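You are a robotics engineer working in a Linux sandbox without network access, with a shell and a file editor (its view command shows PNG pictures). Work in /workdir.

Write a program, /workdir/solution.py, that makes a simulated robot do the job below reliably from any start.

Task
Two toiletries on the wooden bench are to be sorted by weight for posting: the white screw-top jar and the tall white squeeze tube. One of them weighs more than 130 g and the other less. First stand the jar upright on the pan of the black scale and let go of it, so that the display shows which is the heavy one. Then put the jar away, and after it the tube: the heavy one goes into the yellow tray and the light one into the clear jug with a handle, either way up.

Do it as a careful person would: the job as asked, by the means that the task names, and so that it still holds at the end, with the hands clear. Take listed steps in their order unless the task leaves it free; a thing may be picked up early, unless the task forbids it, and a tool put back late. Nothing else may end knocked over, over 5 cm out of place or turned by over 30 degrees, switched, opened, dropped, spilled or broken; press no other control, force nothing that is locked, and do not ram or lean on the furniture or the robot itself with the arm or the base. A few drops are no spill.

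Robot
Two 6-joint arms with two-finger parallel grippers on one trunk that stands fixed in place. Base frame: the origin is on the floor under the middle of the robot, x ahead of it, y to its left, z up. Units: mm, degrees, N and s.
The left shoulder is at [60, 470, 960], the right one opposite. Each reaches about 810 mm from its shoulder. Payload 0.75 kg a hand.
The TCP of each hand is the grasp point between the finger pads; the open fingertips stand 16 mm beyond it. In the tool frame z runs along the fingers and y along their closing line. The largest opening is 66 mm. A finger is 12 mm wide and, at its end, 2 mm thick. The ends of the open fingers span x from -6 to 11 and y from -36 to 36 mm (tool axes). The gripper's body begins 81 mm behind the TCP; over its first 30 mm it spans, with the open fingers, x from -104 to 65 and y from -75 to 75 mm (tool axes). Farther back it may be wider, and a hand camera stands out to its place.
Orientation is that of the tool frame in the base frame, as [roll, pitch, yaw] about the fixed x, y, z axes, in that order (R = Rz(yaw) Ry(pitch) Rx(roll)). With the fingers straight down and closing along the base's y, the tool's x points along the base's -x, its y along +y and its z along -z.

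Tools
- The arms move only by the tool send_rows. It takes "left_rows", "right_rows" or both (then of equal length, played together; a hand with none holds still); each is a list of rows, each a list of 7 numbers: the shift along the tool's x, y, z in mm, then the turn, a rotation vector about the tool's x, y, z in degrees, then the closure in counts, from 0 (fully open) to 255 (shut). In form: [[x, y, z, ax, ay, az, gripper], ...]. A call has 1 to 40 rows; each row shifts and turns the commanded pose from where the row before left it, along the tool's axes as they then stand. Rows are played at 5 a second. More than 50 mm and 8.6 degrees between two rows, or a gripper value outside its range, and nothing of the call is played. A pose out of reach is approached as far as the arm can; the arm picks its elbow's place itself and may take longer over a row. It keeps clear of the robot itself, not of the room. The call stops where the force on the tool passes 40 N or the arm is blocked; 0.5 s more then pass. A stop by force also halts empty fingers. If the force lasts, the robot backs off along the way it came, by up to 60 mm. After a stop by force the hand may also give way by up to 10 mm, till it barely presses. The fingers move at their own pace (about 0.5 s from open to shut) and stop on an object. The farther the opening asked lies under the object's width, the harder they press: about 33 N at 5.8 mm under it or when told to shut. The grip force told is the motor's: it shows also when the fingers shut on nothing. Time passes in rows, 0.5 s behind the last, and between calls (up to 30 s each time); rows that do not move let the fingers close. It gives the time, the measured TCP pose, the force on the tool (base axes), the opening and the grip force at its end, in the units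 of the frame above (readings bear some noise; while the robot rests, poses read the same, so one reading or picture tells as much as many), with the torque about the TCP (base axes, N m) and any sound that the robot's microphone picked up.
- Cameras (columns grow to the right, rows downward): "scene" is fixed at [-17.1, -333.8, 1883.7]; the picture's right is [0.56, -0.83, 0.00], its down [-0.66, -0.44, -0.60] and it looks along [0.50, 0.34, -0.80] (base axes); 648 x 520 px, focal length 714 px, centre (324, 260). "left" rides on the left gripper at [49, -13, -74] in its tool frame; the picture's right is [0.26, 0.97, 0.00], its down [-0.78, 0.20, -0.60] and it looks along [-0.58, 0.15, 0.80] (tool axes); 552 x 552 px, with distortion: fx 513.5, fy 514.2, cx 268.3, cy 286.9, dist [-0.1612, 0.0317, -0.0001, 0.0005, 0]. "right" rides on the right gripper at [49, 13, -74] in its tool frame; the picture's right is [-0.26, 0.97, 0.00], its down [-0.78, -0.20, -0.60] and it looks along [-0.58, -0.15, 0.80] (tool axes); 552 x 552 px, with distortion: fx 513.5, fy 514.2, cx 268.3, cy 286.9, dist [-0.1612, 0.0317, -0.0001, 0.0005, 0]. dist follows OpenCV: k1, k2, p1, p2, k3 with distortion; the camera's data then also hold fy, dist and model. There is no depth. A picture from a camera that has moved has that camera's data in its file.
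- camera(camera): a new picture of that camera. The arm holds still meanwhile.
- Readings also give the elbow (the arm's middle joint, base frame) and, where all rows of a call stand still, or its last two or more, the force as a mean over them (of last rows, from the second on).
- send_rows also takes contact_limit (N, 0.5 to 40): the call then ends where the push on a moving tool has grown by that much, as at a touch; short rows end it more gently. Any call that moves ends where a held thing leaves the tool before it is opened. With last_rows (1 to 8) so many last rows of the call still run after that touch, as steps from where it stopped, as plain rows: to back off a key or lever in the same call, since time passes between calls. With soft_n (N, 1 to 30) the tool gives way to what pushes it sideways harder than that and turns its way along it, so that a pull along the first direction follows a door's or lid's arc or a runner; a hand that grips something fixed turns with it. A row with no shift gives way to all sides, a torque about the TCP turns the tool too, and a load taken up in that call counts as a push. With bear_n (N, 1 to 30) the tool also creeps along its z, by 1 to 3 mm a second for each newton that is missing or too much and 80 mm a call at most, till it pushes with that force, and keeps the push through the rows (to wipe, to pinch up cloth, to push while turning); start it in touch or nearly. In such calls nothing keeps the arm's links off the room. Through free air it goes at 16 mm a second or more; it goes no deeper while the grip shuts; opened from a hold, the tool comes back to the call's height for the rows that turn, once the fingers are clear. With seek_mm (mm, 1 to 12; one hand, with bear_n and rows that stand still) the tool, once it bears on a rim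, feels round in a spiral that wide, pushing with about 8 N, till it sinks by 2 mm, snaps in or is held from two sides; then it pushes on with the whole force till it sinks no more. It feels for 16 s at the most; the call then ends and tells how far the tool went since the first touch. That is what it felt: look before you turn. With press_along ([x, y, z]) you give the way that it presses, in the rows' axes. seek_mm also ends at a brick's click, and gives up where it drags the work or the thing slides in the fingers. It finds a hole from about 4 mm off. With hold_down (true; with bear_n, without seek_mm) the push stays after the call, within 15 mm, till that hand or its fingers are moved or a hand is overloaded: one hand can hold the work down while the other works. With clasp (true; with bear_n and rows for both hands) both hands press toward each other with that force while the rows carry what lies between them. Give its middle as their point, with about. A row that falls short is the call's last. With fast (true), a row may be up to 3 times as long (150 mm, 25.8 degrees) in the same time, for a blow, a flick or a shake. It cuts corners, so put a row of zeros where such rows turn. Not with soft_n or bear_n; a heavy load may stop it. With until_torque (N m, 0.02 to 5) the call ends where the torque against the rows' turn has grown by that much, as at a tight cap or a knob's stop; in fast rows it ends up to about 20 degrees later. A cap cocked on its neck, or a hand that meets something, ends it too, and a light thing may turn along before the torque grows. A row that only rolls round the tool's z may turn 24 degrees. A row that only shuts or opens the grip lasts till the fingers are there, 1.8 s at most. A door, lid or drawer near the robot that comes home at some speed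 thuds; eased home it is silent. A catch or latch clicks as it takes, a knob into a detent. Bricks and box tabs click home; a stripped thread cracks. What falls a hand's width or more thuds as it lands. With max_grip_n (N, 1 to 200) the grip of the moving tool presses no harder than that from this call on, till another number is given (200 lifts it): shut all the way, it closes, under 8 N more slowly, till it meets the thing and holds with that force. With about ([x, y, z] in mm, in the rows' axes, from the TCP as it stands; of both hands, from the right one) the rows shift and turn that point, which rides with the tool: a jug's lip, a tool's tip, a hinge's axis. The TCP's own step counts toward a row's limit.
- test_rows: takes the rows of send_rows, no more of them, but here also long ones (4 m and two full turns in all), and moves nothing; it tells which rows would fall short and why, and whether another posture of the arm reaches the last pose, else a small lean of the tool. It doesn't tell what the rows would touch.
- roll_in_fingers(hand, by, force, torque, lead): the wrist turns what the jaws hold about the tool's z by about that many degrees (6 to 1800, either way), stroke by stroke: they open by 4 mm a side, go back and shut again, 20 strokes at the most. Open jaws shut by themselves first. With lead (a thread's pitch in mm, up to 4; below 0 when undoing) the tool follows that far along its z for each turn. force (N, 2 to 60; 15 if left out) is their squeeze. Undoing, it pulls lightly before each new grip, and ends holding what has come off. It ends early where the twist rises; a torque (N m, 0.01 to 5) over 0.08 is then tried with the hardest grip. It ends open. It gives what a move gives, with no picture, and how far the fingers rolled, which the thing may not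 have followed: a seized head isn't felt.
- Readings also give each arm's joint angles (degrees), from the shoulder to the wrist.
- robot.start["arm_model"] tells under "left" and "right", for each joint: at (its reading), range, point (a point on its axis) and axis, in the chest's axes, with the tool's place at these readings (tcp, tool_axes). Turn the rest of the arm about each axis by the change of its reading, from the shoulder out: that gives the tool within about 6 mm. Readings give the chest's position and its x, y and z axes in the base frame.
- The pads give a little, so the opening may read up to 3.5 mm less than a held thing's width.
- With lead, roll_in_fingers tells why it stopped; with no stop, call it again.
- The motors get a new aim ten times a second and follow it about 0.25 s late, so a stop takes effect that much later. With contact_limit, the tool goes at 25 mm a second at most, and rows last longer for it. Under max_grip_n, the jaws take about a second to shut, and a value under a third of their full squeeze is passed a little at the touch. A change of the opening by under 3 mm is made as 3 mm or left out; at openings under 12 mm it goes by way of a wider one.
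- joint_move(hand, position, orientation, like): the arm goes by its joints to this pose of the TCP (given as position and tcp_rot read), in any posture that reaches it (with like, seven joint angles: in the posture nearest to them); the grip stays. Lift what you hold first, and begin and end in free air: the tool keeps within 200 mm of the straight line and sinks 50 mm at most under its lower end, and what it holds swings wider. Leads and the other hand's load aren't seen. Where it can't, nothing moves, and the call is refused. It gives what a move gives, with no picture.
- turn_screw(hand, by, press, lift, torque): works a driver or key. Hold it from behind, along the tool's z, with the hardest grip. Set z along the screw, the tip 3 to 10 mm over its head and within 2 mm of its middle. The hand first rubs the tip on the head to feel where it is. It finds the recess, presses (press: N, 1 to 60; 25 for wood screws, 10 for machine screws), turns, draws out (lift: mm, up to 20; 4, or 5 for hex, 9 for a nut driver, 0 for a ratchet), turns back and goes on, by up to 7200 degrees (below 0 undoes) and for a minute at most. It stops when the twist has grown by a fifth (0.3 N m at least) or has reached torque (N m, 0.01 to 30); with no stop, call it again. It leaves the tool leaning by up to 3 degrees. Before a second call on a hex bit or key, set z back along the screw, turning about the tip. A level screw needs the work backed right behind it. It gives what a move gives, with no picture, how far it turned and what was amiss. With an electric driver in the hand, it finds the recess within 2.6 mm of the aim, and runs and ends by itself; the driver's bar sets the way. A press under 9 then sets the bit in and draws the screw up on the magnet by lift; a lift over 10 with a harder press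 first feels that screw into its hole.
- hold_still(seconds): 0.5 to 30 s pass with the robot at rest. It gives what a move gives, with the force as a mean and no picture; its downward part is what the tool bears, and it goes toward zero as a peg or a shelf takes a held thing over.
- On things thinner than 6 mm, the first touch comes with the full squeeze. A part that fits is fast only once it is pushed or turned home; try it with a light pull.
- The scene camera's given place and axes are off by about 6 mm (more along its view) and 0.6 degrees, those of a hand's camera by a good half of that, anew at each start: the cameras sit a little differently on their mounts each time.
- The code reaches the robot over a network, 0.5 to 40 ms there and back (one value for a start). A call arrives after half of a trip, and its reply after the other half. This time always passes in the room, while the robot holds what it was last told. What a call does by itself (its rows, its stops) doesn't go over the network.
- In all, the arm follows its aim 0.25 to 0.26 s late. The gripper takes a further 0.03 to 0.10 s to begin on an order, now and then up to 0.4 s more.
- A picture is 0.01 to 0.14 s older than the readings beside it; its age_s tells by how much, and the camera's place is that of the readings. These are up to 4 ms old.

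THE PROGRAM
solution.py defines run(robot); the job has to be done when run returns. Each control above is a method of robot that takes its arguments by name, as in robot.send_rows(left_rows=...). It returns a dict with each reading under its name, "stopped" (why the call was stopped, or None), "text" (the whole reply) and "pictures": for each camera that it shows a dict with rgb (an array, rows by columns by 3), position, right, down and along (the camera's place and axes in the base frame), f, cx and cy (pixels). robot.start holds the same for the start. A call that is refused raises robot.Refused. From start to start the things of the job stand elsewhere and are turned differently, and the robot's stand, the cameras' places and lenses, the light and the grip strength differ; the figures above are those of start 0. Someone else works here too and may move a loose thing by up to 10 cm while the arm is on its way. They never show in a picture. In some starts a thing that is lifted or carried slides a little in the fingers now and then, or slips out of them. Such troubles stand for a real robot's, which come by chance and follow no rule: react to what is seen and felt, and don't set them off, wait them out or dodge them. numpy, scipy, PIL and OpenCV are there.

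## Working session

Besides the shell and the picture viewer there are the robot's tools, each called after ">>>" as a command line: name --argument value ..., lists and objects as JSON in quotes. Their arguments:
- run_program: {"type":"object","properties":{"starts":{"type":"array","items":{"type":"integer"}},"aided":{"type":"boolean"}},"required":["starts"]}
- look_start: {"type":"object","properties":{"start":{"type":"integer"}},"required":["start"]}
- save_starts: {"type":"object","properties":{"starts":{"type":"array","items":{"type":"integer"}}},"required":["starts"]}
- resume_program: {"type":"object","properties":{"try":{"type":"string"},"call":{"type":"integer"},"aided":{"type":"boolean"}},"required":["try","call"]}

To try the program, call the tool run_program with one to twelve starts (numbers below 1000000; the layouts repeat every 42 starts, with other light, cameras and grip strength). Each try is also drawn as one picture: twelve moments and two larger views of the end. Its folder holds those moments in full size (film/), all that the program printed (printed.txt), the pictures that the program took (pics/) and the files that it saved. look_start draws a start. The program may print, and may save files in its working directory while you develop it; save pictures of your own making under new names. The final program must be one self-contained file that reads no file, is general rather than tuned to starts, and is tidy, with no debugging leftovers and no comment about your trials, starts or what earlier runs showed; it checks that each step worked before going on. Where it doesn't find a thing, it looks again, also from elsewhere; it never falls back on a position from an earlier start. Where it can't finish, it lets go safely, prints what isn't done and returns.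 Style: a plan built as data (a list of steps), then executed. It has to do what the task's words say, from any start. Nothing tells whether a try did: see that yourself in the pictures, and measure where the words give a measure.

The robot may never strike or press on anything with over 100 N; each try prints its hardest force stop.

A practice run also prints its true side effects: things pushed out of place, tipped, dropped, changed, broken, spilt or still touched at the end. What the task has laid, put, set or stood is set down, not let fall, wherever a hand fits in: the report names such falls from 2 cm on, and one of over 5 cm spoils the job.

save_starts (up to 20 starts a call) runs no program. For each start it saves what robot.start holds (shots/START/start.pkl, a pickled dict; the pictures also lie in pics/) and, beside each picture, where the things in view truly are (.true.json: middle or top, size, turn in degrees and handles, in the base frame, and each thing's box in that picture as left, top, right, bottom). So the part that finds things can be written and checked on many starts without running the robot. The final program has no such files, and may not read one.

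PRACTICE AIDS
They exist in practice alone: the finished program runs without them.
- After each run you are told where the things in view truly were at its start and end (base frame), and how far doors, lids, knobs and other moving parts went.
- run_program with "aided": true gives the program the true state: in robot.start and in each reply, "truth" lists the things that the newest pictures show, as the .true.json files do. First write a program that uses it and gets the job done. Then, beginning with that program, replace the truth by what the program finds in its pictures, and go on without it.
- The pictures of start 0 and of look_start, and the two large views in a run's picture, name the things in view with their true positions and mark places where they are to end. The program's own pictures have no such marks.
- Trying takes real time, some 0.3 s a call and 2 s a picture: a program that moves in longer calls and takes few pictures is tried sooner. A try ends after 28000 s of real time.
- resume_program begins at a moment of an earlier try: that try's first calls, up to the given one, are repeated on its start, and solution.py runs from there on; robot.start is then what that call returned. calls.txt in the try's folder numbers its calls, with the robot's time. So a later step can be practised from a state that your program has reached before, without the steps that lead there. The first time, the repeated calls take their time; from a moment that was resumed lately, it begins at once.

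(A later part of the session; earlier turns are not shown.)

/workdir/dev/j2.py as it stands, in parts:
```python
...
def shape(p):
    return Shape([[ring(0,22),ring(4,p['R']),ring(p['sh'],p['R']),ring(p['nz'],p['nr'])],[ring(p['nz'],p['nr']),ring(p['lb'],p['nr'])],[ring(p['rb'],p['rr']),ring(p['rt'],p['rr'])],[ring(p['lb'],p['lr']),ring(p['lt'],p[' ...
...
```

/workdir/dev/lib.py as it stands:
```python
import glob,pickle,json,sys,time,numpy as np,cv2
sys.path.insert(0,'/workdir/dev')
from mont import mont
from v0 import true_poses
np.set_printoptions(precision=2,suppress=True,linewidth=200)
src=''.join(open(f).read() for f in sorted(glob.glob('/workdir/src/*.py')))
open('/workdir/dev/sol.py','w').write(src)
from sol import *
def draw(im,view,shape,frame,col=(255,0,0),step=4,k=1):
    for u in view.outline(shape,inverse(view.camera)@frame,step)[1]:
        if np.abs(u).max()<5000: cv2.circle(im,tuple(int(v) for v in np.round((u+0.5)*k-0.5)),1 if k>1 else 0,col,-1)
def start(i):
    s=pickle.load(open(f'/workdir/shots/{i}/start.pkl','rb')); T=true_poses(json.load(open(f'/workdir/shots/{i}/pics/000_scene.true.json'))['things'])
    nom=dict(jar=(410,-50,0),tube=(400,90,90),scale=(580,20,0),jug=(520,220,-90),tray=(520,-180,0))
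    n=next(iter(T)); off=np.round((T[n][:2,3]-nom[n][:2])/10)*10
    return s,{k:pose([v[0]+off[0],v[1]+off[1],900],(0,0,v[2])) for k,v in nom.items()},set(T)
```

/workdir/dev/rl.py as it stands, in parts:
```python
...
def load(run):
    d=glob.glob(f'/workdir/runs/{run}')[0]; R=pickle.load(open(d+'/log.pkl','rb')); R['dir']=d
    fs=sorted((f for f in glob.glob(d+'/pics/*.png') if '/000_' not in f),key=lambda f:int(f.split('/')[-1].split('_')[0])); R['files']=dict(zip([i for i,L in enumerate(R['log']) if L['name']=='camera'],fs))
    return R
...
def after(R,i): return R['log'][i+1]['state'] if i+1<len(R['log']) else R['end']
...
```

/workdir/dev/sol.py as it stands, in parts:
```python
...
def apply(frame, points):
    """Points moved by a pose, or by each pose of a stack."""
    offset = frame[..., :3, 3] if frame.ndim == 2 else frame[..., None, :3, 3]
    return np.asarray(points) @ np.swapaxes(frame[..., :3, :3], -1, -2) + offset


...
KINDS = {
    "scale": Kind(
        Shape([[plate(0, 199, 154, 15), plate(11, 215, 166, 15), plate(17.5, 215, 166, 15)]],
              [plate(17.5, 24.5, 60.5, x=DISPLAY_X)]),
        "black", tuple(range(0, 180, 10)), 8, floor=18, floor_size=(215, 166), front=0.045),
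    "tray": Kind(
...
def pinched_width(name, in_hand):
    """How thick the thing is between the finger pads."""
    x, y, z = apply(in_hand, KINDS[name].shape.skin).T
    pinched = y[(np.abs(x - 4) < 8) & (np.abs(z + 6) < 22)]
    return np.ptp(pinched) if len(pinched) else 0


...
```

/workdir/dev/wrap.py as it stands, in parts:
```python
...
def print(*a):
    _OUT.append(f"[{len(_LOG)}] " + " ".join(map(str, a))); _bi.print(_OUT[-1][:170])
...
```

```bash
cd /workdir; cat src/40_bench.py src/50_arm.py
```

```text
# ---------------------------------------------------------------- finding things

FOUND = 0.47


def is_upright(frame):
    return frame[2, 2] > 0.97


def is_lying(frame):
    return abs(frame[2, 2]) < 0.3


def rosette(*radii):
    """The middle and eight spots on a circle of each radius."""
    return np.vstack([np.zeros((1, 3))] + [ring(0, radius)[::4] for radius in radii])


@dataclass
class Sighting:
    frame: np.ndarray
    support: float
    visible: float
    likeness: float

    @property
    def score(self):
        return self.support * self.visible ** 0.25 * min(1.0, 0.3 + self.likeness)


def best_of(sightings):
    return max(sightings, key=lambda s: s.score, default=Sighting(None, 0, 0, 0))


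class Bench:
    """Where the things of the job were last seen; a thing in a hand is left out."""

    def __init__(self):
        self.frames = {}
        self.first_frames = {}

    def middle(self, name):
        return apply(self.frames[name], KINDS[name].shape.middle)

    def over(self, holder, spots):
        """Which of these spots (x, y) lie over the floor of the scale, the tray or the jug."""
        frame = self.frames[holder]
        local = (spots - frame[:2, 3]) @ frame[:2, :2]
        return (np.abs(local) < np.array(KINDS[holder].floor_size) / 2).all(-1)

    def holds(self, holder, name):
        """Whether the thing stands on the scale's pan, or is in the tray or the jug."""
        if holder == "scale":
            on_pan = apply(inverse(self.frames[holder]), self.frames[name][:3, 3])[:2] - (PAN_X, 0)
            return is_upright(self.frames[name]) and np.abs(on_pan).max() < 52
        return bool(self.over(holder, self.middle(name)[:2]))

    def ground(self, name, spots):
        """Height of what the thing would rest on at these spots."""
        heights = np.full(spots.shape[:-1], BENCH_Z)
        if KINDS[name].lying is not None:
            for holder in self.frames:
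                heights[self.over(holder, spots)] = BENCH_Z + KINDS[holder].floor
        return heights

    def settle(self, name, frame):
        """Note a thing that was let go in this pose as resting on what is below."""
        if is_upright(frame):
            frame = pose(frame[:3, 3], rotation_vector(frame) * (0, 0, 1))
        lowest = apply(frame, KINDS[name].shape.skin)[:, 2].min()
        self.frames[name] = raised(frame, self.ground(name, frame[None, :2, 3])[0] - lowest)

    def laid(self, name, frame):
        """A fallen thing's pose, tipped and lowered till it rests on what is below."""
        kind = KINDS[name]
        level = pose(apply(frame, kind.shape.middle), (0, 0, np.degrees(np.arctan2(frame[1, 2], frame[0, 2]))))
        poses = np.array([level @ pose(turn=(0, tip, 0)) @ pose(turn=kind.lying[:3, :3]) @ pose(-kind.shape.middle)
                          for tip in range(-14, 15)])
        points = apply(poses, kind.shape.skin[::5])
        lifts = (self.ground(name, points[..., :2]) - points[..., 2]).max(1)
        return raised(poses[lifts.argmin()], lifts.min())

    def gaps(self, points, without=None):
        """Distance of each point from the nearest thing."""
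        gaps = np.full(points.shape[:-1], 70.0)
        for name, frame in self.frames.items():
            if name != without:
                gaps = np.minimum(gaps, KINDS[name].shape.gaps(apply(inverse(frame), points)))
        return gaps

    def unhidden(self, view, name, frame):
        """The view's free pixels, less those where other things stand in front of this one."""
        free = view.free.copy()
        eye, middle = view.camera[:2, 3], apply(frame, KINDS[name].shape.middle)[:2]
        for other, other_frame in self.frames.items():
            if other == name or KINDS[other].height < 50 or self.over(other, middle):
                continue
            nearer = np.linalg.norm(self.middle(other)[:2] - eye) < np.linalg.norm(middle - eye)
            if nearer or KINDS[name].height < 50:
                view.cover(free, KINDS[other].shape, other_frame, 1)
        return free

    def likeness(self, view, name):
        """How much each pixel looks like the thing; what has not changed elsewhere does not."""
        colour = view.colours[KINDS[name].colour]
        if view.changed is None or name not in self.first_frames:
            return colour
        unchanged = 1 - view.changed
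        view.cover(unchanged, KINDS[name].shape, self.first_frames[name], 2)
        return colour * (1 - unchanged)

    def judge(self, view, name, frame):
        kind, free = KINDS[name], self.unhidden(view, name, frame)
        seen = inverse(view.camera) @ frame
        support, visible = view.support(kind.shape, seen, free)
        inner = view.project(apply(seen, 0.75 * kind.shape.skin[::17] + 0.25 * kind.shape.middle))
        inner = inner[sample(free, inner) > 0]
        likeness = sample(self.likeness(view, name), inner).mean() if len(inner) else 0
        return Sighting(frame, support, visible, float(likeness))

    def belies(self, scene, name):
        """Whether the scene camera has a good view of the thing's place, and nothing new is there."""
        sighting = self.judge(scene, name, self.frames[name])
        return name in self.first_frames and sighting.visible > 0.6 and sighting.likeness < 0.2

    def refine(self, view, name, frame):
        """Move a guessed pose until the outline lies on the picture's edges."""
        shape, to_camera = KINDS[name].shape, inverse(view.camera)
        middle = apply(frame, shape.middle)
        zoom = max(1, round(view.focal / np.linalg.norm(middle - view.camera[:3, 3])))
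        lean = 0.01 if frame[2, 2] > 0.9999 else 3

        def moved(x):
            return nudged(turned_about(frame, middle, x[2:]), (x[0], x[1], 0))

        term = Term(view, shape, lambda x: to_camera @ moved(x), self.unhidden(view, name, frame))
        change = fit([term], (10, 10, lean, lean, 15), (5 * zoom, 4 * zoom, 3 * zoom, 2, 2))
        return self.judge(view, name, moved(change * (1, 1, lean > 1, lean > 1, 1)))

    def end_for_end(self, view, name, frame):
        """The best sighting of a lying thing near this pose, with its ends either way round."""
        middle = apply(frame, KINDS[name].shape.middle)
        along = frame[:3, 2] * (1, 1, 0)
        guesses = [nudged(turned_about(frame, middle, (0, 0, yaw)), shift * along)
                   for shift, yaw in product((0, -10, 10, -20, 20), (0, 180))]
        return best_of(self.refine(view, name, self.laid(name, guess)) for guess in guesses)

    def best_turned(self, view, name, frame):
        """The pose turned about the vertical to where it fits the picture best."""
        kind, free, to_camera = KINDS[name], self.unhidden(view, name, frame), inverse(view.camera)
        turned = [nudged(frame, turn=(0, 0, yaw)) for yaw in range(0, 360, 10)]
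        return max(turned, key=lambda f: view.support(kind.shape, to_camera @ f, free)[0] + kind.front * f[0, 0])

    def sweep(self, view, name, area, rests):
        """The likeliest poses of a thing anywhere in the area, in any of these resting poses."""
        kind, to_camera = KINDS[name], inverse(view.camera)
        spots = grid(*area, kind.search_step)
        spots = np.c_[spots, self.ground(name, spots)]
        middles = apply(to_camera, spots + (0, 0, apply(rests[0], kind.shape.middle)[2]))
        colour = self.likeness(view, name) * view.free
        keep = sample(cv2.blur(colour, (15, 15)), view.project(middles)) > 0.2
        if not keep.any():
            return []
        spots = spots[keep]
        step_px = kind.search_step * view.focal / np.median(middles[keep, 2])
        edges = view.soft_edges(np.clip(0.6 * step_px, 1.2, 8))
        scores = np.zeros((len(spots), len(rests)))
        tiles = np.unique(spots[:, :2] // 120, axis=0, return_inverse=True)[1].ravel()
        for tile, (k, rest) in product(range(tiles.max() + 1), enumerate(rests)):
            members = spots[tiles == tile]
            seen = to_camera @ pose(members.mean(0)) @ rest
            points, _, normals = view.outline(kind.shape, seen, 2 * kind.search_step)
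            if len(points):
                shifts = ((members - members.mean(0)) @ to_camera[:3, :3].T)[:, None]
                inner = 0.6 * points[::4] + 0.4 * kind.shape.middle
                likeness = sample(colour, view.project(apply(seen, inner) + shifts)).mean(1)
                rim = sample(edges, view.project(apply(seen, points) + shifts))
                support = (rim * doubled(normals)).sum(2).mean(1)
                scores[tiles == tile, k] = support * np.minimum(1, 0.3 + likeness)
        return [pose(spots[i]) @ rests[scores[i].argmax()]
                for i in peaks(spots, scores.max(1), 16, 8)]

    def leaning_in_jug(self, view, name):
        """The likeliest poses of the tube leaning in the jug, either way up."""
        kind, guesses = KINDS[name], []
        floor = self.frames["jug"][:3, 3] + (0, 0, KINDS["jug"].floor)
        for foot, top, yaw, end in product(rosette(20), rosette(30), kind.yaws,
                                           (np.eye(4), kind.upended)):
            lean = np.degrees(np.cross((0, 0, 1), top - foot) / 125) + (0.9, 0, 0)
            guesses.append(pose(floor + foot, lean) @ pose(turn=(0, 0, yaw)) @ end)
        to_camera = inverse(view.camera)
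        guesses.sort(key=lambda f: -view.support(kind.shape, to_camera @ f, view.free)[0])
        return guesses[:6]

    def collides(self, name, frame):
        points = apply(frame, KINDS[name].shape.skin[::7])
        points = points[points[:, 2] > points[:, 2].min() + 10]
        return np.mean(self.gaps(points, without=name) < 3) > 0.06

    def search(self, view, name):
        """The best sighting anywhere on the bench: standing, or else fallen over."""
        kind = KINDS[name]

        def refined(guesses):
            sightings = sorted((self.refine(view, name, guess) for guess in guesses),
                               key=lambda s: -s.score)
            return [s for s in sightings[:5] if not self.collides(name, s.frame)]

        standing = [pose(turn=(0, 0, yaw)) for yaw in kind.yaws]
        best = best_of(self.refine(view, name, self.best_turned(view, name, s.frame))
                       for s in refined(self.sweep(view, name, BENCH_AREA, standing))[:3])
        if best.score < 0.7 and kind.lying is not None and name in self.first_frames:
            lying = [pose(turn=(0, 0, yaw)) @ kind.lying for yaw in range(0, 360, 12)]
            best = best_of([best, *(self.end_for_end(view, name, s.frame)
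                                    for s in refined(self.sweep(view, name, BENCH_AREA, lying))[:2])])
            if kind.upended is not None and "jug" in self.frames:
                best = best_of([best, *refined(self.leaning_in_jug(view, name))])
        nearby = [] if best.frame is None else [nudged(best.frame, shift) for shift in rosette(6)]
        return best_of([best, *refined(nearby)])

    def calibrate(self, view):
        """Set the camera's pose right along with the things' places, from their known sizes."""
        names = list(self.frames)

        def camera(x):
            return nudged(view.camera, x[:3], x[3:6])

        def placed(name, x):
            ahead, aside, yaw = x[6:].reshape(-1, 3)[names.index(name)]
            return nudged(self.frames[name], (ahead, aside, 0), (0, 0, yaw))

        def term(name):
            return Term(view, KINDS[name].shape, lambda x: inverse(camera(x)) @ placed(name, x),
                        self.unhidden(view, name, self.frames[name]))

        spreads = np.r_[6, 6, 6, 0.6, 0.6, 0.6, np.tile((25, 25, 10), len(names))]
        x = fit([term(name) for name in names], spreads, (4, 3, 3, 2, 2, 2))
        view.camera, self.frames = camera(x), {name: placed(name, x) for name in names}

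    def update(self, view, name):
        """Look for a thing; tell whether it is "still", "moved", "hidden" or "lost"."""
        old = self.frames.get(name)
        as_was = stay = best = best_of([])
        if old is not None:
            as_was = self.judge(view, name, old)
            if as_was.visible < 0.25:
                return "hidden"
            stay = self.refine(view, name, old)
            if stay.support < 0.55 and KINDS[name].upended is not None and self.holds("jug", name):
                stay = best_of([stay, *(self.refine(view, name, f) for f in self.leaning_in_jug(view, name))])
            best = stay
        if stay.support < 0.55 or stay.likeness < 0.4:
            found = self.search(view, name)
            if found.score > max(FOUND, stay.score + 0.1):
                best = found
        if best.support + 0.2 * best.likeness < 0.47 or best.likeness < 0.3:
            return "lost"
        if old is not None:
            shift = np.linalg.norm(apply(best.frame, KINDS[name].shape.middle) - self.middle(name))
            # The less there is to be seen, the more clearly a small move has to show.
            if shift < 5 or (shift < 20 and best.support - as_was.support < 0.8 - 0.7 * as_was.visible):
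                return "still"
        self.frames[name] = best.frame
        return "moved"


# ---------------------------------------------------------------- the arms

UPPER_ARM, FOREARM, WRIST = 305.9, 300.0, 199.8
# Waist, shoulder, elbow, forearm roll, wrist bend, hand roll. The elbow stays bent,
# since near full stretch the joints' friction reads as a large force on the tool.
JOINT_RANGES = np.array([(-120, -60, 29, -135, 9, -165), (120, 78, 135, 135, 121, 165)])
EASY_STRETCH, FULL_STRETCH = 560, 582
PARK_JOINTS = np.array([65, -8, 80, 0, 108, 0])
# Offsets: of each joint from its reading, then of the scene camera's frame from the base's.
OFFSET_VARIANCE = np.diag(np.array([1.3, 0.8, 0.8, 2.8, 2.3, 1.8, 12, 12, 1.5]) ** 2)
LOOK_SPREADS = np.array([3, 3, 2, 0.5, 0.5, 0.5])


def facing(heading, tilt):
    """Tool axes with the fingers tilted from straight down toward a heading."""
    return rotation((0, 0, heading)) @ rotation((0, 180 - tilt, 0))


def joint_lag(joints, forward, loaded):
    """How far each joint rests from its command, after turning forward or back."""
    shoulder, forearm, hand = np.radians(np.cumsum(joints[[1, 2, 4]]))
    elbow_lever = FOREARM * np.sin(forearm) + WRIST * np.sin(hand)
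    levers = np.array([0, UPPER_ARM * np.sin(shoulder) + elbow_lever, elbow_lever, 0, 0, 0]) / 500
    lag = np.where(forward, (-0.22, -0.15, -0.5, -0.4, -0.2, -0.4), (0.22, 0, 0.65, 0.4, 0.5, 0.4))
    lag[1] += 0 if forward[1] else 2.3 * levers[1]
    return lag + 0.25 * levers * loaded


class Arm:
    """One arm. `hand` is where the tool truly is: its reading, set right by the camera.

    The pictures teach it the offsets; `slack` is what these leave over at the last look.
    """

    def __init__(self, robot, side):
        self.robot, self.side = robot, side
        self.shoulder = SHOULDERS[side]
        self.park_joints = PARK_JOINTS * (np.sign(self.shoulder[1]), 1, 1, 1, 1, 1)
        self.offsets, self.variance, self.slack = np.zeros(9), OFFSET_VARIANCE, np.eye(4)
        self.closure, self.cargo, self.in_hand, self.pad_give = 0, None, None, 0
        self.forward = np.ones(6, bool)
        self.learned_lag = np.zeros((2, 6))
        self.take_readings(robot.start)
        self.command = self.reading
        view = View(robot.start["pictures"][side])
        self.given_mount = inverse(self.reading) @ view.camera
        self.mount = self.fit_mount(view)

    def take_readings(self, reply):
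        turn = Rotation.from_euler("xyz", reply[f"{self.side}_tcp_rot"], degrees=True)
        self.reading = pose(reply[f"{self.side}_position"], turn.as_matrix())
        self.opening = reply[f"{self.side}_opening"]

    def fit_mount(self, view):
        """The camera's place on the hand, from where the fingers show in its picture."""
        def mount(x):
            return self.given_mount @ pose(x[:3], x[3:])
        term = Term(view, fingers(self.opening, False), lambda x: inverse(mount(x)), view.free)
        return mount(fit([term], (3, 3, 3, 0.35, 0.35, 0.35), (40, 30, 20, 12, 8, 5, 3)))

    def solve(self, tools):
        """Joint angles at which the motors read a pose, or each pose of a stack."""
        x, y, z = np.moveaxis(tools[..., :3, 3] - WRIST * tools[..., :3, 2] - self.shoulder, -1, 0)
        cosine = (x * x + y * y + z * z - UPPER_ARM ** 2 - FOREARM ** 2) / (2 * UPPER_ARM * FOREARM)
        waist, elbow = np.arctan2(y, x), np.arccos(np.clip(cosine, -1, 1))
        shoulder = np.arctan2(np.hypot(x, y), z) - np.arctan2(
            FOREARM * np.sin(elbow), UPPER_ARM + FOREARM * np.cos(elbow))
        forearm = Rotation.from_euler("ZY", np.stack([waist, shoulder + elbow], -1)).as_matrix()
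        wrist = np.swapaxes(forearm, -1, -2) @ tools[..., :3, :3]
        return np.degrees(np.stack([
            waist, shoulder, elbow, np.arctan2(wrist[..., 1, 2], wrist[..., 0, 2]),
            np.arccos(np.clip(wrist[..., 2, 2], -1, 1)),
            np.arctan2(wrist[..., 2, 1], -wrist[..., 2, 0])], -1))

    def links(self, joints):
        """The elbow, the wrist and the tool's pose as the motors would read them."""
        upper = rotation((0, 0, joints[0])) @ rotation((0, joints[1], 0))
        lower = upper @ rotation((0, joints[2], 0))
        tool = lower @ Rotation.from_euler("ZYZ", joints[3:], degrees=True).as_matrix()
        elbow = self.shoulder + UPPER_ARM * upper[:, 2]
        wrist = elbow + FOREARM * lower[:, 2]
        return elbow, wrist, pose(wrist + WRIST * tool[:, 2], tool)

    @property
    def joints(self):
        return self.solve(self.reading)

    def modelled(self, joints, offsets):
        return pose(offsets[6:]) @ self.links(joints + offsets[:6])[2]

    def hand_at(self, joints):
        return self.modelled(joints, self.offsets) @ self.slack

    @property
    def hand(self):
        return self.hand_at(self.joints)

    def joints_for(self, hands):
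        """Joint readings at which the hand is at a pose, or at each pose of a stack."""
        tools = pose(-self.offsets[6:]) @ np.asarray(hands) @ inverse(self.slack)
        return self.solve(tools) - self.offsets[:6]

    def slopes(self):
        """How the hand's pose changes with each offset."""
        here = self.modelled(self.joints, self.offsets)
        return np.column_stack([difference(here, self.modelled(self.joints, self.offsets + step)) / 0.1
                                for step in 0.1 * np.eye(len(self.offsets))])

    def doubt(self):
        """By how much the hand may be shifted and turned from where it is thought to be."""
        slopes = self.slopes()
        return np.sqrt(np.diag(slopes @ self.variance @ slopes.T) + LOOK_SPREADS ** 2)

    def learn(self, hand):
        """Update the offsets from the pose that a picture shows, as a Kalman filter does."""
        slopes = self.slopes()
        gain = self.variance @ slopes.T @ np.linalg.inv(
            slopes @ self.variance @ slopes.T + np.diag(LOOK_SPREADS ** 2))
        self.offsets = self.offsets + gain @ difference(self.modelled(self.joints, self.offsets), hand)
        self.variance = self.variance - gain @ slopes @ self.variance + 0.003 * OFFSET_VARIANCE
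        self.slack = inverse(self.modelled(self.joints, self.offsets)) @ hand

    def forearms(self, hands):
        """Points along the forearm for each pose of a stack."""
        waist, shoulder = np.radians(self.joints_for(hands)[:, :2]).T
        upward = np.c_[np.sin(shoulder) * np.cos(waist), np.sin(shoulder) * np.sin(waist),
                       np.cos(shoulder)]
        elbows = self.shoulder + self.offsets[6:] + UPPER_ARM * upward
        return np.linspace(elbows, hands[:, :3, 3] - WRIST * hands[:, :3, 2], 12, axis=1)

    def strain(self, hands):
        """A cost for each pose that grows toward the joints' limits and is infinite beyond."""
        joints = self.joints_for(hands)
        cost = ((np.maximum(50 - joints[..., 2], 0) / 6) ** 2
                + (np.maximum(22 - joints[..., 4], 0) / 10) ** 2
                + (joints[..., 3] / 90) ** 2 + (joints[..., 5] / 90) ** 2)
        is_within = ((joints > JOINT_RANGES[0]) & (joints < JOINT_RANGES[1])).all(-1)
        return np.where(is_within, cost, np.inf)

    def heading_to(self, point):
        return np.degrees(np.arctan2(point[1] - self.shoulder[1], point[0] - self.shoulder[0]))

    def lifted(self, hand, height):
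        """The pose raised, and drawn in as far as needed to stay in easy reach."""
        wrist = self.links(self.joints_for(hand))[1] - self.shoulder
        stretch, radius = np.clip(np.linalg.norm(wrist), EASY_STRETCH, FULL_STRETCH), np.hypot(*wrist[:2])
        allowed = np.sqrt(max(stretch ** 2 - (wrist[2] + height) ** 2, 0))
        return nudged(hand, (*(wrist[:2] * min(allowed / radius - 1, 0)), height))

    def within_limits(self, hand):
        """The pose, changed as far as the joints' limits demand."""
        return self.hand_at(np.clip(self.joints_for(hand), JOINT_RANGES[0] + 1, JOINT_RANGES[1] - 1))

    def swing(self, start, end, step):
        """Poses from one to the other, with each joint turning one way only."""
        first, last = self.joints_for(start), self.joints_for(end)
        count = int(max(distance(start, end), 4 * np.abs(last - first).max()) / step) + 1
        return [self.hand_at(joints) for joints in np.linspace(first, last, count + 1)[1:]]

    def rows_to(self, goal):
        """The rows that take the commanded pose to the goal; they must be sent next."""
        rows = []
        for command in between(self.command, goal, 45, 8):
            step = inverse(self.command) @ command
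            rows.append([*step[:3, 3].tolist(), *rotation_vector(step).tolist(), self.closure])
            self.command = command
        return rows

    def send(self, rows):
        for first in range(0, len(rows), 40):
            reply = self.robot.send_rows(**{f"{self.side}_rows": rows[first:first + 40]})
            self.take_readings(reply)
            if reply["stopped"]:
                self.command = self.reading
                raise Setback(f"the {self.side} arm {reply['stopped']}")

    def follow(self, hands, learn=True):
        """Move through the poses, commanding each joint ahead by its lag."""
        rows = []
        start = turning_points = self.joints
        for joints in self.joints_for(hands):
            advance = np.where(self.forward, 1, -1) * (joints - turning_points)
            self.forward = self.forward ^ (advance < -0.3)
            turning_points = np.where((advance > 0) | (advance < -0.3), joints, turning_points)
            lag = joint_lag(joints, self.forward, self.cargo is not None)
            lag += self.learned_lag[self.forward.astype(int), range(6)]
            rows += self.rows_to(self.links(joints - lag)[2])
        self.send(rows)
        if learn:
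            error = (self.joints - joints) * (np.abs(turning_points - start) > 0.1)
            self.learned_lag[self.forward.astype(int), range(6)] += 0.9 * error
            self.learned_lag = np.clip(self.learned_lag, -1.5, 1.5)

    def go_straight(self, goal, step, tolerance=None):
        """Move along a line; with a tolerance, make up for what is still missing."""
        self.follow(between(self.hand, goal, step, 3))
        for _ in range(3):
            if tolerance is None or miss(self.hand, goal) < tolerance:
                break
            self.follow([goal])

    def sink_onto(self, goal):
        """Go down in small steps until what the hand holds is borne, near the goal's height.

        The hand then stays behind its command. Friction does the same for a few steps,
        so it takes a longer stall to count where the hand is still too high.
        """
        commands, above = [self.command] * 2, self.hand[2, 3] - goal[2, 3]
        for height in np.arange(above - 4, -32, -4):
            self.follow([raised(goal, height)], learn=False)
            before, above = above, self.hand[2, 3] - goal[2, 3]
            if before - above < 1.5 and above - height > (8 if above < 4 else 24):
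                self.send(self.rows_to(commands[-2]))
                return
            commands.append(self.command)
        raise Setback(f"nothing bears the {self.cargo}")

    def set_opening(self, opening):
        self.closure = round(255 * (1 - opening / FULL_OPENING))
        self.send([[0] * 6 + [self.closure]] * 2)

    def hide_in(self, scene, free, margin, with_cargo=True):
        """Blank the arm out of the scene picture's free pixels."""
        elbow, wrist, _ = self.links(self.joints + self.offsets[:6])
        links = Shape([rod(self.shoulder, elbow, 60), rod(elbow, wrist, ARM_RADIUS)])
        scene.cover(free, links, pose(self.offsets[6:]), margin)
        scene.cover(free, PALM, self.hand, margin)
        scene.cover(free, fingers(round(self.opening)), self.hand, margin)
        if self.cargo and with_cargo:
            scene.cover(free, KINDS[self.cargo].shape, self.hand @ self.in_hand, margin)
```

```bash
cd /workdir/dev; ls ../runs | tail -40; cat wrap.py; cat x5.py; cat x4.py; cat g1.py
```

```text
019_start43
019_start44
019_start45
019_start46
019_start47
019_start48
019_start49
020_start50
020_start51
020_start52
020_start53
020_start54
020_start55
021_start50
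021_start51
021_start52
021_start53
021_start54
021_start55
022_start100
022_start101
022_start102
022_start103
022_start104
022_start105
022_start106
022_start107
022_start108
022_start109
022_start110
022_start111
023_start109
024_start20
024_start21
024_start22
024_start23
024_start25
024_start26
024_start29
024_start41


# ======== development wrapper
import pickle as _pk, time as _time, traceback as _tb, copy as _cp, builtins as _bi
_LOG = []
_OUT = []
def print(*a):
    _OUT.append(f"[{len(_LOG)}] " + " ".join(map(str, a))); _bi.print(_OUT[-1][:170])
class _Proxy:
    def __init__(s, r):
        s.r = r; s.start = r.start; s.Refused = r.Refused; s.job = None
    def _state(s):
        j = s.job
        if j is None: return None
        return dict(frames=_cp.deepcopy(j.bench.frames), arms={a.side: dict(hand=a.hand, reading=a.reading, offsets=a.offsets.copy(), slack=a.slack.copy(), trace=getattr(a,'trace',None), mount=a.mount, given=a.given_mount, cargo=a.cargo, in_hand=a.in_hand, opening=a.opening, command=a.command, forward=a.forward.copy(), lag=a.learned_lag.copy()) for a in j.arms})
    def _call(s, name, k):
        st = s._state(); where = [f.name for f in _tb.extract_stack()[:-2]]; where = where[where.index("attempt") + 1:] if "attempt" in where else where[-3:]
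        o = getattr(s.r, name)(**k)
        lite = dict(o); lite["pictures"] = {c: {a: b for a, b in p.items() if a != "rgb"} for c, p in o.get("pictures", {}).items()}
        _LOG.append(dict(name=name, args=k, reply=lite, state=st, where=where, cpu=_time.process_time()))
        return o
    def send_rows(s, **k): return s._call("send_rows", k)
    def camera(s, **k): return s._call("camera", k)
_run = run
_init = Job.__init__
def _job_init(self, robot):
    _init(self, robot); robot.job = self
Job.__init__ = _job_init
#EXTRA
def run(robot):
    p = _Proxy(robot)
    try: _run(p)
    except Exception: print("CRASH", _tb.format_exc()[-400:]); _bi.print(_tb.format_exc()[-600:])
    _pk.dump(dict(start=robot.start, log=_LOG, out=_OUT, end=p._state()), open("log.pkl", "wb"))
# drop test: the held thing falls once from some centimetres, early in its first carry
_follow = Arm.follow
_drops = []
def _slipping(self, hands, learn=True):
    names = [f.name for f in _tb.extract_stack()]
    rng = np.random.default_rng(int(self.robot.start["pictures"]["scene"]["rgb"].astype(int).sum()))
    if self.cargo and not _drops and "set_down" in names and "travel" in names:
        _drops.append(1)
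        _follow(self, between(self.hand, nudged(self.lifted(self.hand, rng.uniform(30, 60)), (0, 0, 0), rng.normal(0, 7, 3)), 15, 3), False)
        print("DROP", self.cargo, (self.hand @ self.in_hand)[:3, 3].round())
        self.set_opening(min(66, self.opening + 16)); self.set_opening(0)
        raise Setback("test drop")
    return _follow(self, hands, learn)
Arm.follow = _slipping
PLAN = PLAN[:2]
# slip test: the held thing falls out once, somewhere on a carry, and the program is not told
_follow = Arm.follow
_drops = []
_carries = []
def _slipping(self, hands, learn=True):
    names = [f.name for f in _tb.extract_stack()]
    rng = np.random.default_rng(int(self.robot.start["pictures"]["scene"]["rgb"].astype(int).sum()))
    which = rng.choice(_WHICH); share = rng.uniform(0.15, 0.95)
    if self.cargo and not _drops and "set_down" in names and "travel" in names:
        _carries.append(1)
        if len(_carries) == which:
            _drops.append(1); k = max(1, int(share * len(hands)))
            _follow(self, hands[:k], False)
            print("DROP", self.cargo, (self.hand @ self.in_hand)[:3, 3].round())
            self.set_opening(min(66, self.opening + 16)); self.set_opening(0)
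            hands = hands[k - 1:]
    return _follow(self, hands, learn)
Arm.follow = _slipping
_WHICH = [1, 2]
from rl import *
for pat in sys.argv[1:]:
  for d in sorted(glob.glob(f'/workdir/runs/{pat}*')):
    R=load(d.split('/')[-1]); out=[]; cur=None
    for i,L in enumerate(R['log']):
        st=after(R,i)
        for s,a in st['arms'].items():
            if a['cargo']:
                m=apply(a['in_hand'],KINDS[a['cargo']].shape.middle); tcp=inverse(a['in_hand'])[2,3]
                if cur is None:
                    tilt=np.degrees(np.arccos(-a['hand'][2,2])); cur=dict(n=a['cargo'],s=s,m=m,txt=f"{a['cargo'][0]}{s[0]} z{tcp:.0f} t{tilt:.0f} w{a['opening']:.0f} F{L['reply'].get(s+'_finger_force',0):.0f}:",sl=[])
                if L['name']=='camera' and L['args']['camera']==s: cur['sl'].append(f"{np.linalg.norm(m-cur['m']):.0f}")
                if L['reply'].get('stopped'): cur['sl'].append('OUT')
        if cur and not any(a['cargo'] for a in st['arms'].values()): out.append(cur['txt']+','.join(cur['sl'])); cur=None
    print(d.split('/')[-1][4:].replace('start',''),' | '.join(out))
```

```bash
cd /workdir/dev; python3 rl.py 024_start26 b 2>&1 | head -120
```

```text
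1 l park/travel/_slipping/follow 10 t3 [ 163  695 1150] F14 w66.0 
2 r park/travel/_slipping/follow 10 t5 [ 164 -691 1151] F6 w66.0 
3 scene  
4 scene  
5 r inspect/travel/_slipping/follow 21 t15 [ 263 -162 1100] F16 w66.0 
6 scene  
7 right [ 251. -165. 1091.] 
8 r pick/travel/_slipping/follow 13 t20 [ 325  -79 1016] F7 w66.0 
9 scene  
10 right [ 334.  -81. 1024.] 
11 r pick/go_straight/_slipping/follow 4 t22 [356 -64 989] F15 w66.0 
12 right [358. -64. 988.] 
13 r pick/go_straight/_slipping/follow 6 t24 [396 -52 960] F16 w66.0 
14 right [398. -52. 960.] 
15 r pick/grip_and_lift/grip/set_opening 2 t26 [398 -51 962] F8 w48.0 
16 r grip_and_lift/go_straight/_slipping/follow 4 t28 [399 -52 992] F11 w48.0 
17 scene  
18 right [401. -53. 991.] 
19 r set_down/travel/_slipping/follow 4 t30 [ 400  -52 1049] F17 w48.0 
20 r set_down/travel/_slipping/set_opening 2 t31 [ 400  -53 1051] F16 w64.0 
21 r set_down/travel/_slipping/set_opening 2 t32 [ 401  -52 1051] F8 w0.0 
22 r release/set_opening 2 t33 [ 401  -52 1052] F16 w26.0 
23 r withdraw/go_straight/_slipping/follow 8 t36 [ 316  -62 1109] F17 w26.0 
24 r release/withdraw/set_opening 2 t37 [ 316  -63 1109] F13 w66.0 
25 r park/travel/_slipping/follow 29 t43 [ 159 -686 1154] F7 w66.0 
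26 scene  
27 r inspect/travel/_slipping/follow 28 t51 [ 292  -68 1083] F23 w66.0 
28 scene  
29 right [ 289.  -68. 1082.] 
30 r park/travel/_slipping/follow 28 t60 [ 159 -685 1154] F16 w66.0 
31 scene  
32 r inspect/travel/_slipping/follow 24 t65 [ 310 -127 1111] F20 w66.0 
33 scene  
34 right [ 309. -126. 1107.] 
35 r pick/travel/_slipping/follow 6 t69 [ 413 -114 1025] F12 w66.0 
36 scene  
37 right [ 414. -115. 1023.] 
38 r pick/go_straight/_slipping/follow 4 t70 [ 423 -116  986] F9 w66.0 
39 r pick/go_straight/_slipping/follow 1 t71 [ 421 -119  978] F5 w66.0 
40 right [ 421. -119.  979.] 
41 r pick/go_straight/_slipping/follow 6 t73 [ 425 -119  931] F8 w66.0 
42 right [ 425. -119.  931.] 
43 r pick/grip_and_lift/grip/set_opening 2 t79 [ 425 -119  931] F11 w51.5 
44 r grip_and_lift/go_straight/_slipping/follow 4 t80 [ 423 -123  952] F12 w51.5 
45 scene  
46 right [ 425. -123.  953.] 
47 r set_down/travel/_slipping/follow 36 t90 [395 -72 959] F3 w51.5 
48 r set_down/go_straight/_slipping/follow 1 t91 [392 -69 958] F2 w51.5 
49 scene   inside->[388  48 932] tNone
50 right [394. -70. 957.] 
51 r go_straight/_slipping/follow 4 t95 [383 -78 988] F20 w51.5 
52 scene  
53 right [385. -78. 989.] 
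54 r set_down/travel/_slipping/follow 31 t105 [ 411 -197  957] F4 w51.5 
55 r set_down/go_straight/_slipping/follow 1 t106 [ 410 -197  956] F6 w51.5 
56 scene  
57 right [ 408. -199.  952.] 
58 r go_straight/_slipping/follow 4 t110 [ 407 -200  981] F13 w51.5 
59 scene  
60 right [ 407. -201.  979.] 
61 r set_down/travel/_slipping/follow 22 t118 [390 -95 955] F26 w51.5 
62 r set_down/go_straight/_slipping/follow 1 t119 [390 -94 957] F22 w51.5 
63 scene  
64 right [392. -94. 959.]  jar->[367 -63 958] t89 inside->[405  28 942] tNone
65 r go_straight/_slipping/follow 4 t123 [389 -93 989] F12 w51.5 
66 scene  
67 right [391. -93. 990.]  inside->[403  29 974] tNone
68 r set_down/travel/_slipping/follow 30 t132 [ 434 -245  960] F5 w51.5 
69 r set_down/go_straight/_slipping/follow 1 t133 [ 435 -245  958] F4 w51.5 
70 scene  
71 right [ 436. -248.  957.] 
72 r go_straight/_slipping/follow 4 t137 [ 435 -249  987] F13 w51.5 
73 scene  
74 right [ 436. -244.  989.]  inside->[ 558 -288  968] tNone
75 r set_down/travel/_slipping/follow 23 t146 [391 -96 958] F24 w51.5 
76 r set_down/go_straight/_slipping/follow 1 t147 [390 -95 958] F19 w51.5 
77 scene  
78 right [391. -95. 958.] 
79 r go_straight/_slipping/follow 4 t151 [386 -98 987] F13 w51.5 
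80 scene  
81 right [387. -99. 989.]  jar->[363 -68 985] t90 inside->[399  23 968] tNone
82 r set_down/travel/_slipping/follow 29 t161 [ 434 -246  957] F5 w51.5 
83 r set_down/go_straight/_slipping/follow 1 t162 [ 434 -246  955] F4 w51.5 
84 scene  
85 right [ 434. -248.  954.] 
86 r follow 4 t167 [ 434 -248  984] F12 w51.5 
87 scene  
88 right [ 435. -245.  986.]  jar->[ 485 -221  982] t90 inside->[ 558 -287  963] tNone
89 r follow 8 t172 [ 421 -125  952] F24 w51.5 
90 r follow 1 t173 [ 422 -123  948] F6 w51.5 
91 r follow 1 t174 [ 422 -124  943] F6 w51.5 
92 r follow 1 t175 [ 422 -124  939] F6 w51.5 
93 r follow 1 t175 [ 422 -123  936] F6 w51.5 
94 r follow 1 t176 [ 423 -124  932] F10 w51.5 
95 r follow 1 t177 [ 423 -123  931] F8 w51.5 
96 r follow 1 t178 [ 423 -123  928] F8 w51.5 
97 r follow 1 t178 [ 423 -123  927] F23 w51.5 
98 r follow 1 t179 [ 423 -123  927] F23 w51.5 
99 r sink_onto 1 t180 [ 422 -124  927] F14 w51.5 
100 r set_opening 2 t182 [ 422 -124  927] F6 w66.0 
101 r follow 9 t184 [ 409 -128 1041] F9 w66.0 
102 r follow 24 t189 [ 156 -686 1144] F16 w66.0 
```

```bash
cd /workdir/dev; python3 m2.py 3 024_start26:40:42:46 024_start26:36:45:49; cat m2.py | head -40
```

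```text
from rl import *
ims=[]
for a in sys.argv[2:]:
    r,*ii=a.split(':'); R=load(r); ims+=[overlay(R,int(i)-1) for i in ii]
mont(ims,int(sys.argv[1]),'/workdir/dev/m1.png',0.62)
```

View /workdir/dev/m1.png

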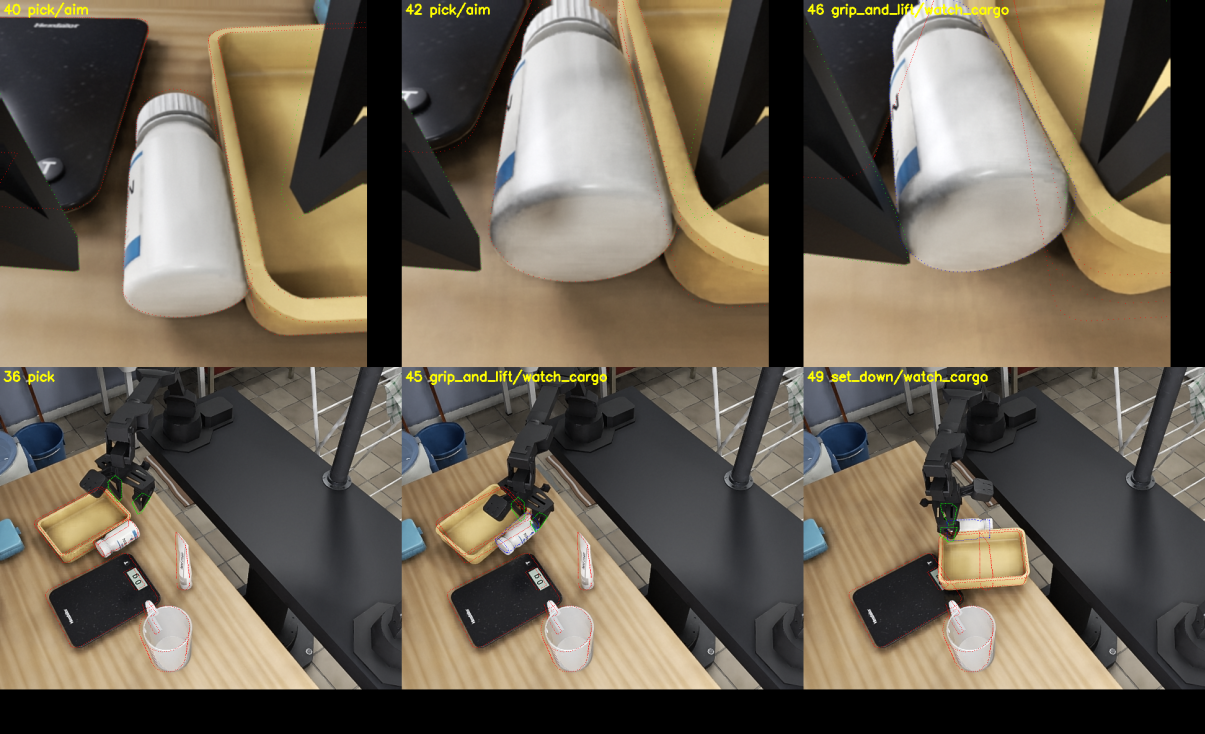

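```bash
cd /workdir/dev; cat rl.py | head -60; cat > g2.py <<'E'
from rl import *
rows=[]
for d in sorted(glob.glob('/workdir/runs/0[12]*')):
    if d.split('/')[-1][:3] < '015': continue
    try: R=load(d.split('/')[-1])
    except Exception as e: continue
    for i,L in enumerate(R['log']):
        if L['name']=='send_rows' and 'grip' in L['where'] and L['where'][-1]=='set_opening':
            st=after(R,i)
            for s,a in st['arms'].items():
                if a['cargo']:
                    y=apply(a['in_hand'],KINDS[a['cargo']].shape.skin)[:,1]
                    rows.append((a['cargo'],a['opening'],round(pinched_width(a['cargo'],a['in_hand']),1),round(np.ptp(y),1),d.split('/')[-1]))
for n in ('jar','tube'):
    r=sorted([x for x in rows if x[0]==n],key=lambda x:x[1]-x[3]); print(n,len(r)); [print('  ',x) for x in r[-7:]]
E
python3 g2.py
```

```text
from lib import *
import sol
def load(run):
    d=glob.glob(f'/workdir/runs/{run}')[0]; R=pickle.load(open(d+'/log.pkl','rb')); R['dir']=d
    fs=sorted((f for f in glob.glob(d+'/pics/*.png') if '/000_' not in f),key=lambda f:int(f.split('/')[-1].split('_')[0])); R['files']=dict(zip([i for i,L in enumerate(R['log']) if L['name']=='camera'],fs))
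    return R
def pic(R,i):
    L=R['log'][i]; c=L['args']['camera']; p=dict(L['reply']['pictures'][c]); p['rgb']=cv2.imread(R['files'][i])[...,::-1].copy(); return c,p
def after(R,i): return R['log'][i+1]['state'] if i+1<len(R['log']) else R['end']
def view(R,i):
    c,p=pic(R,i); v=View(p); st=after(R,i)
    if c!='scene':
        a=st['arms'][c]; v.camera=a['hand']@a['mount']
        v.cover(v.free,fingers(round(a['opening'])),v.camera@inverse(a['mount']),8)
    return c,v,st
def overlay(R,i):
    c,v,st=view(R,i); im=v.rgb.astype(np.uint8).copy()
    for n,f in st['frames'].items(): draw(im,v,KINDS[n].shape,f,(255,0,0),step=2 if c!='scene' else 4)
    for s,a in st['arms'].items():
        if c in('scene',s):
            draw(im,v,fingers(round(a['opening']),False),a['hand'],(0,255,0),step=1.5 if c!='scene' else 3)
            if a['cargo']: draw(im,v,KINDS[a['cargo']].shape,a['hand']@a['in_hand'],(0,0,255),step=1.5 if c!='scene' else 4)
    if c!='scene': im=im[::-1,::-1].copy()
    cv2.putText(im,f"{i+1} {'/'.join(R['log'][i]['where'][1:-2][-2:])}",(5,22),0,0.7,(255,255,0),2); return im
def brief(R,a=0,b=999):
    last={}
    for i,L in enumerate(R['log']):
        o=L['reply']; st=after(R,i); ch=''
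        for x in o.get('truth',[]):
            if x['name'] in('vitamin jar','hand cream tube','measuring jug','pocket finds tray inside','dosing scale pan'):
                c=np.array(x.get('centre',x.get('top'))); k=x['name']
                if k in last and np.abs(c-last[k][0]).max()>1.5: ch+=f" {k.split()[-1]}->{c.astype(int)} t{x.get('tilt')}"
                last[k]=(c,)
        if not a<=i+1<=b: continue
        w='/'.join(L['where'][1:-1][-4:])
        if L['name']=='camera':
            c=L['args']['camera']; e=''
            if c!='scene': A=st['arms'][c]; e=f"{A['hand'][:3,3].round()}"+(f" tr {A['trace'][0]:.0f} {A['trace'][1]:.2f} {A['trace'][2]:.2f} {A['trace'][3][[0,1,4]].round()}" if A.get('trace') and A['cargo'] else '')
            print(i+1,c,e,ch)
        else:
            s=[k for k in L['args'] if k.endswith('_rows')][0][:-5]; A=st['arms'][s]; F=np.linalg.norm(o[s+'_force'])
            print(i+1,s[0],w.replace('/follow/send',''),len(L['args'][s+'_rows']),'t%.0f'%o['time_s'],A['hand'][:3,3].round().astype(int),'F%.0f w%.1f'%(F,o[s+'_opening']),o['stopped'] or '')
if __name__=='__main__':
    R=load(sys.argv[1])
    if sys.argv[2]=='b': brief(R,*map(int,sys.argv[3:]))
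    else: mont([overlay(R,int(i)-1) for i in sys.argv[3:]],int(sys.argv[2]),'/workdir/dev/m1.png',0.75)
jar 0
tube 0
```

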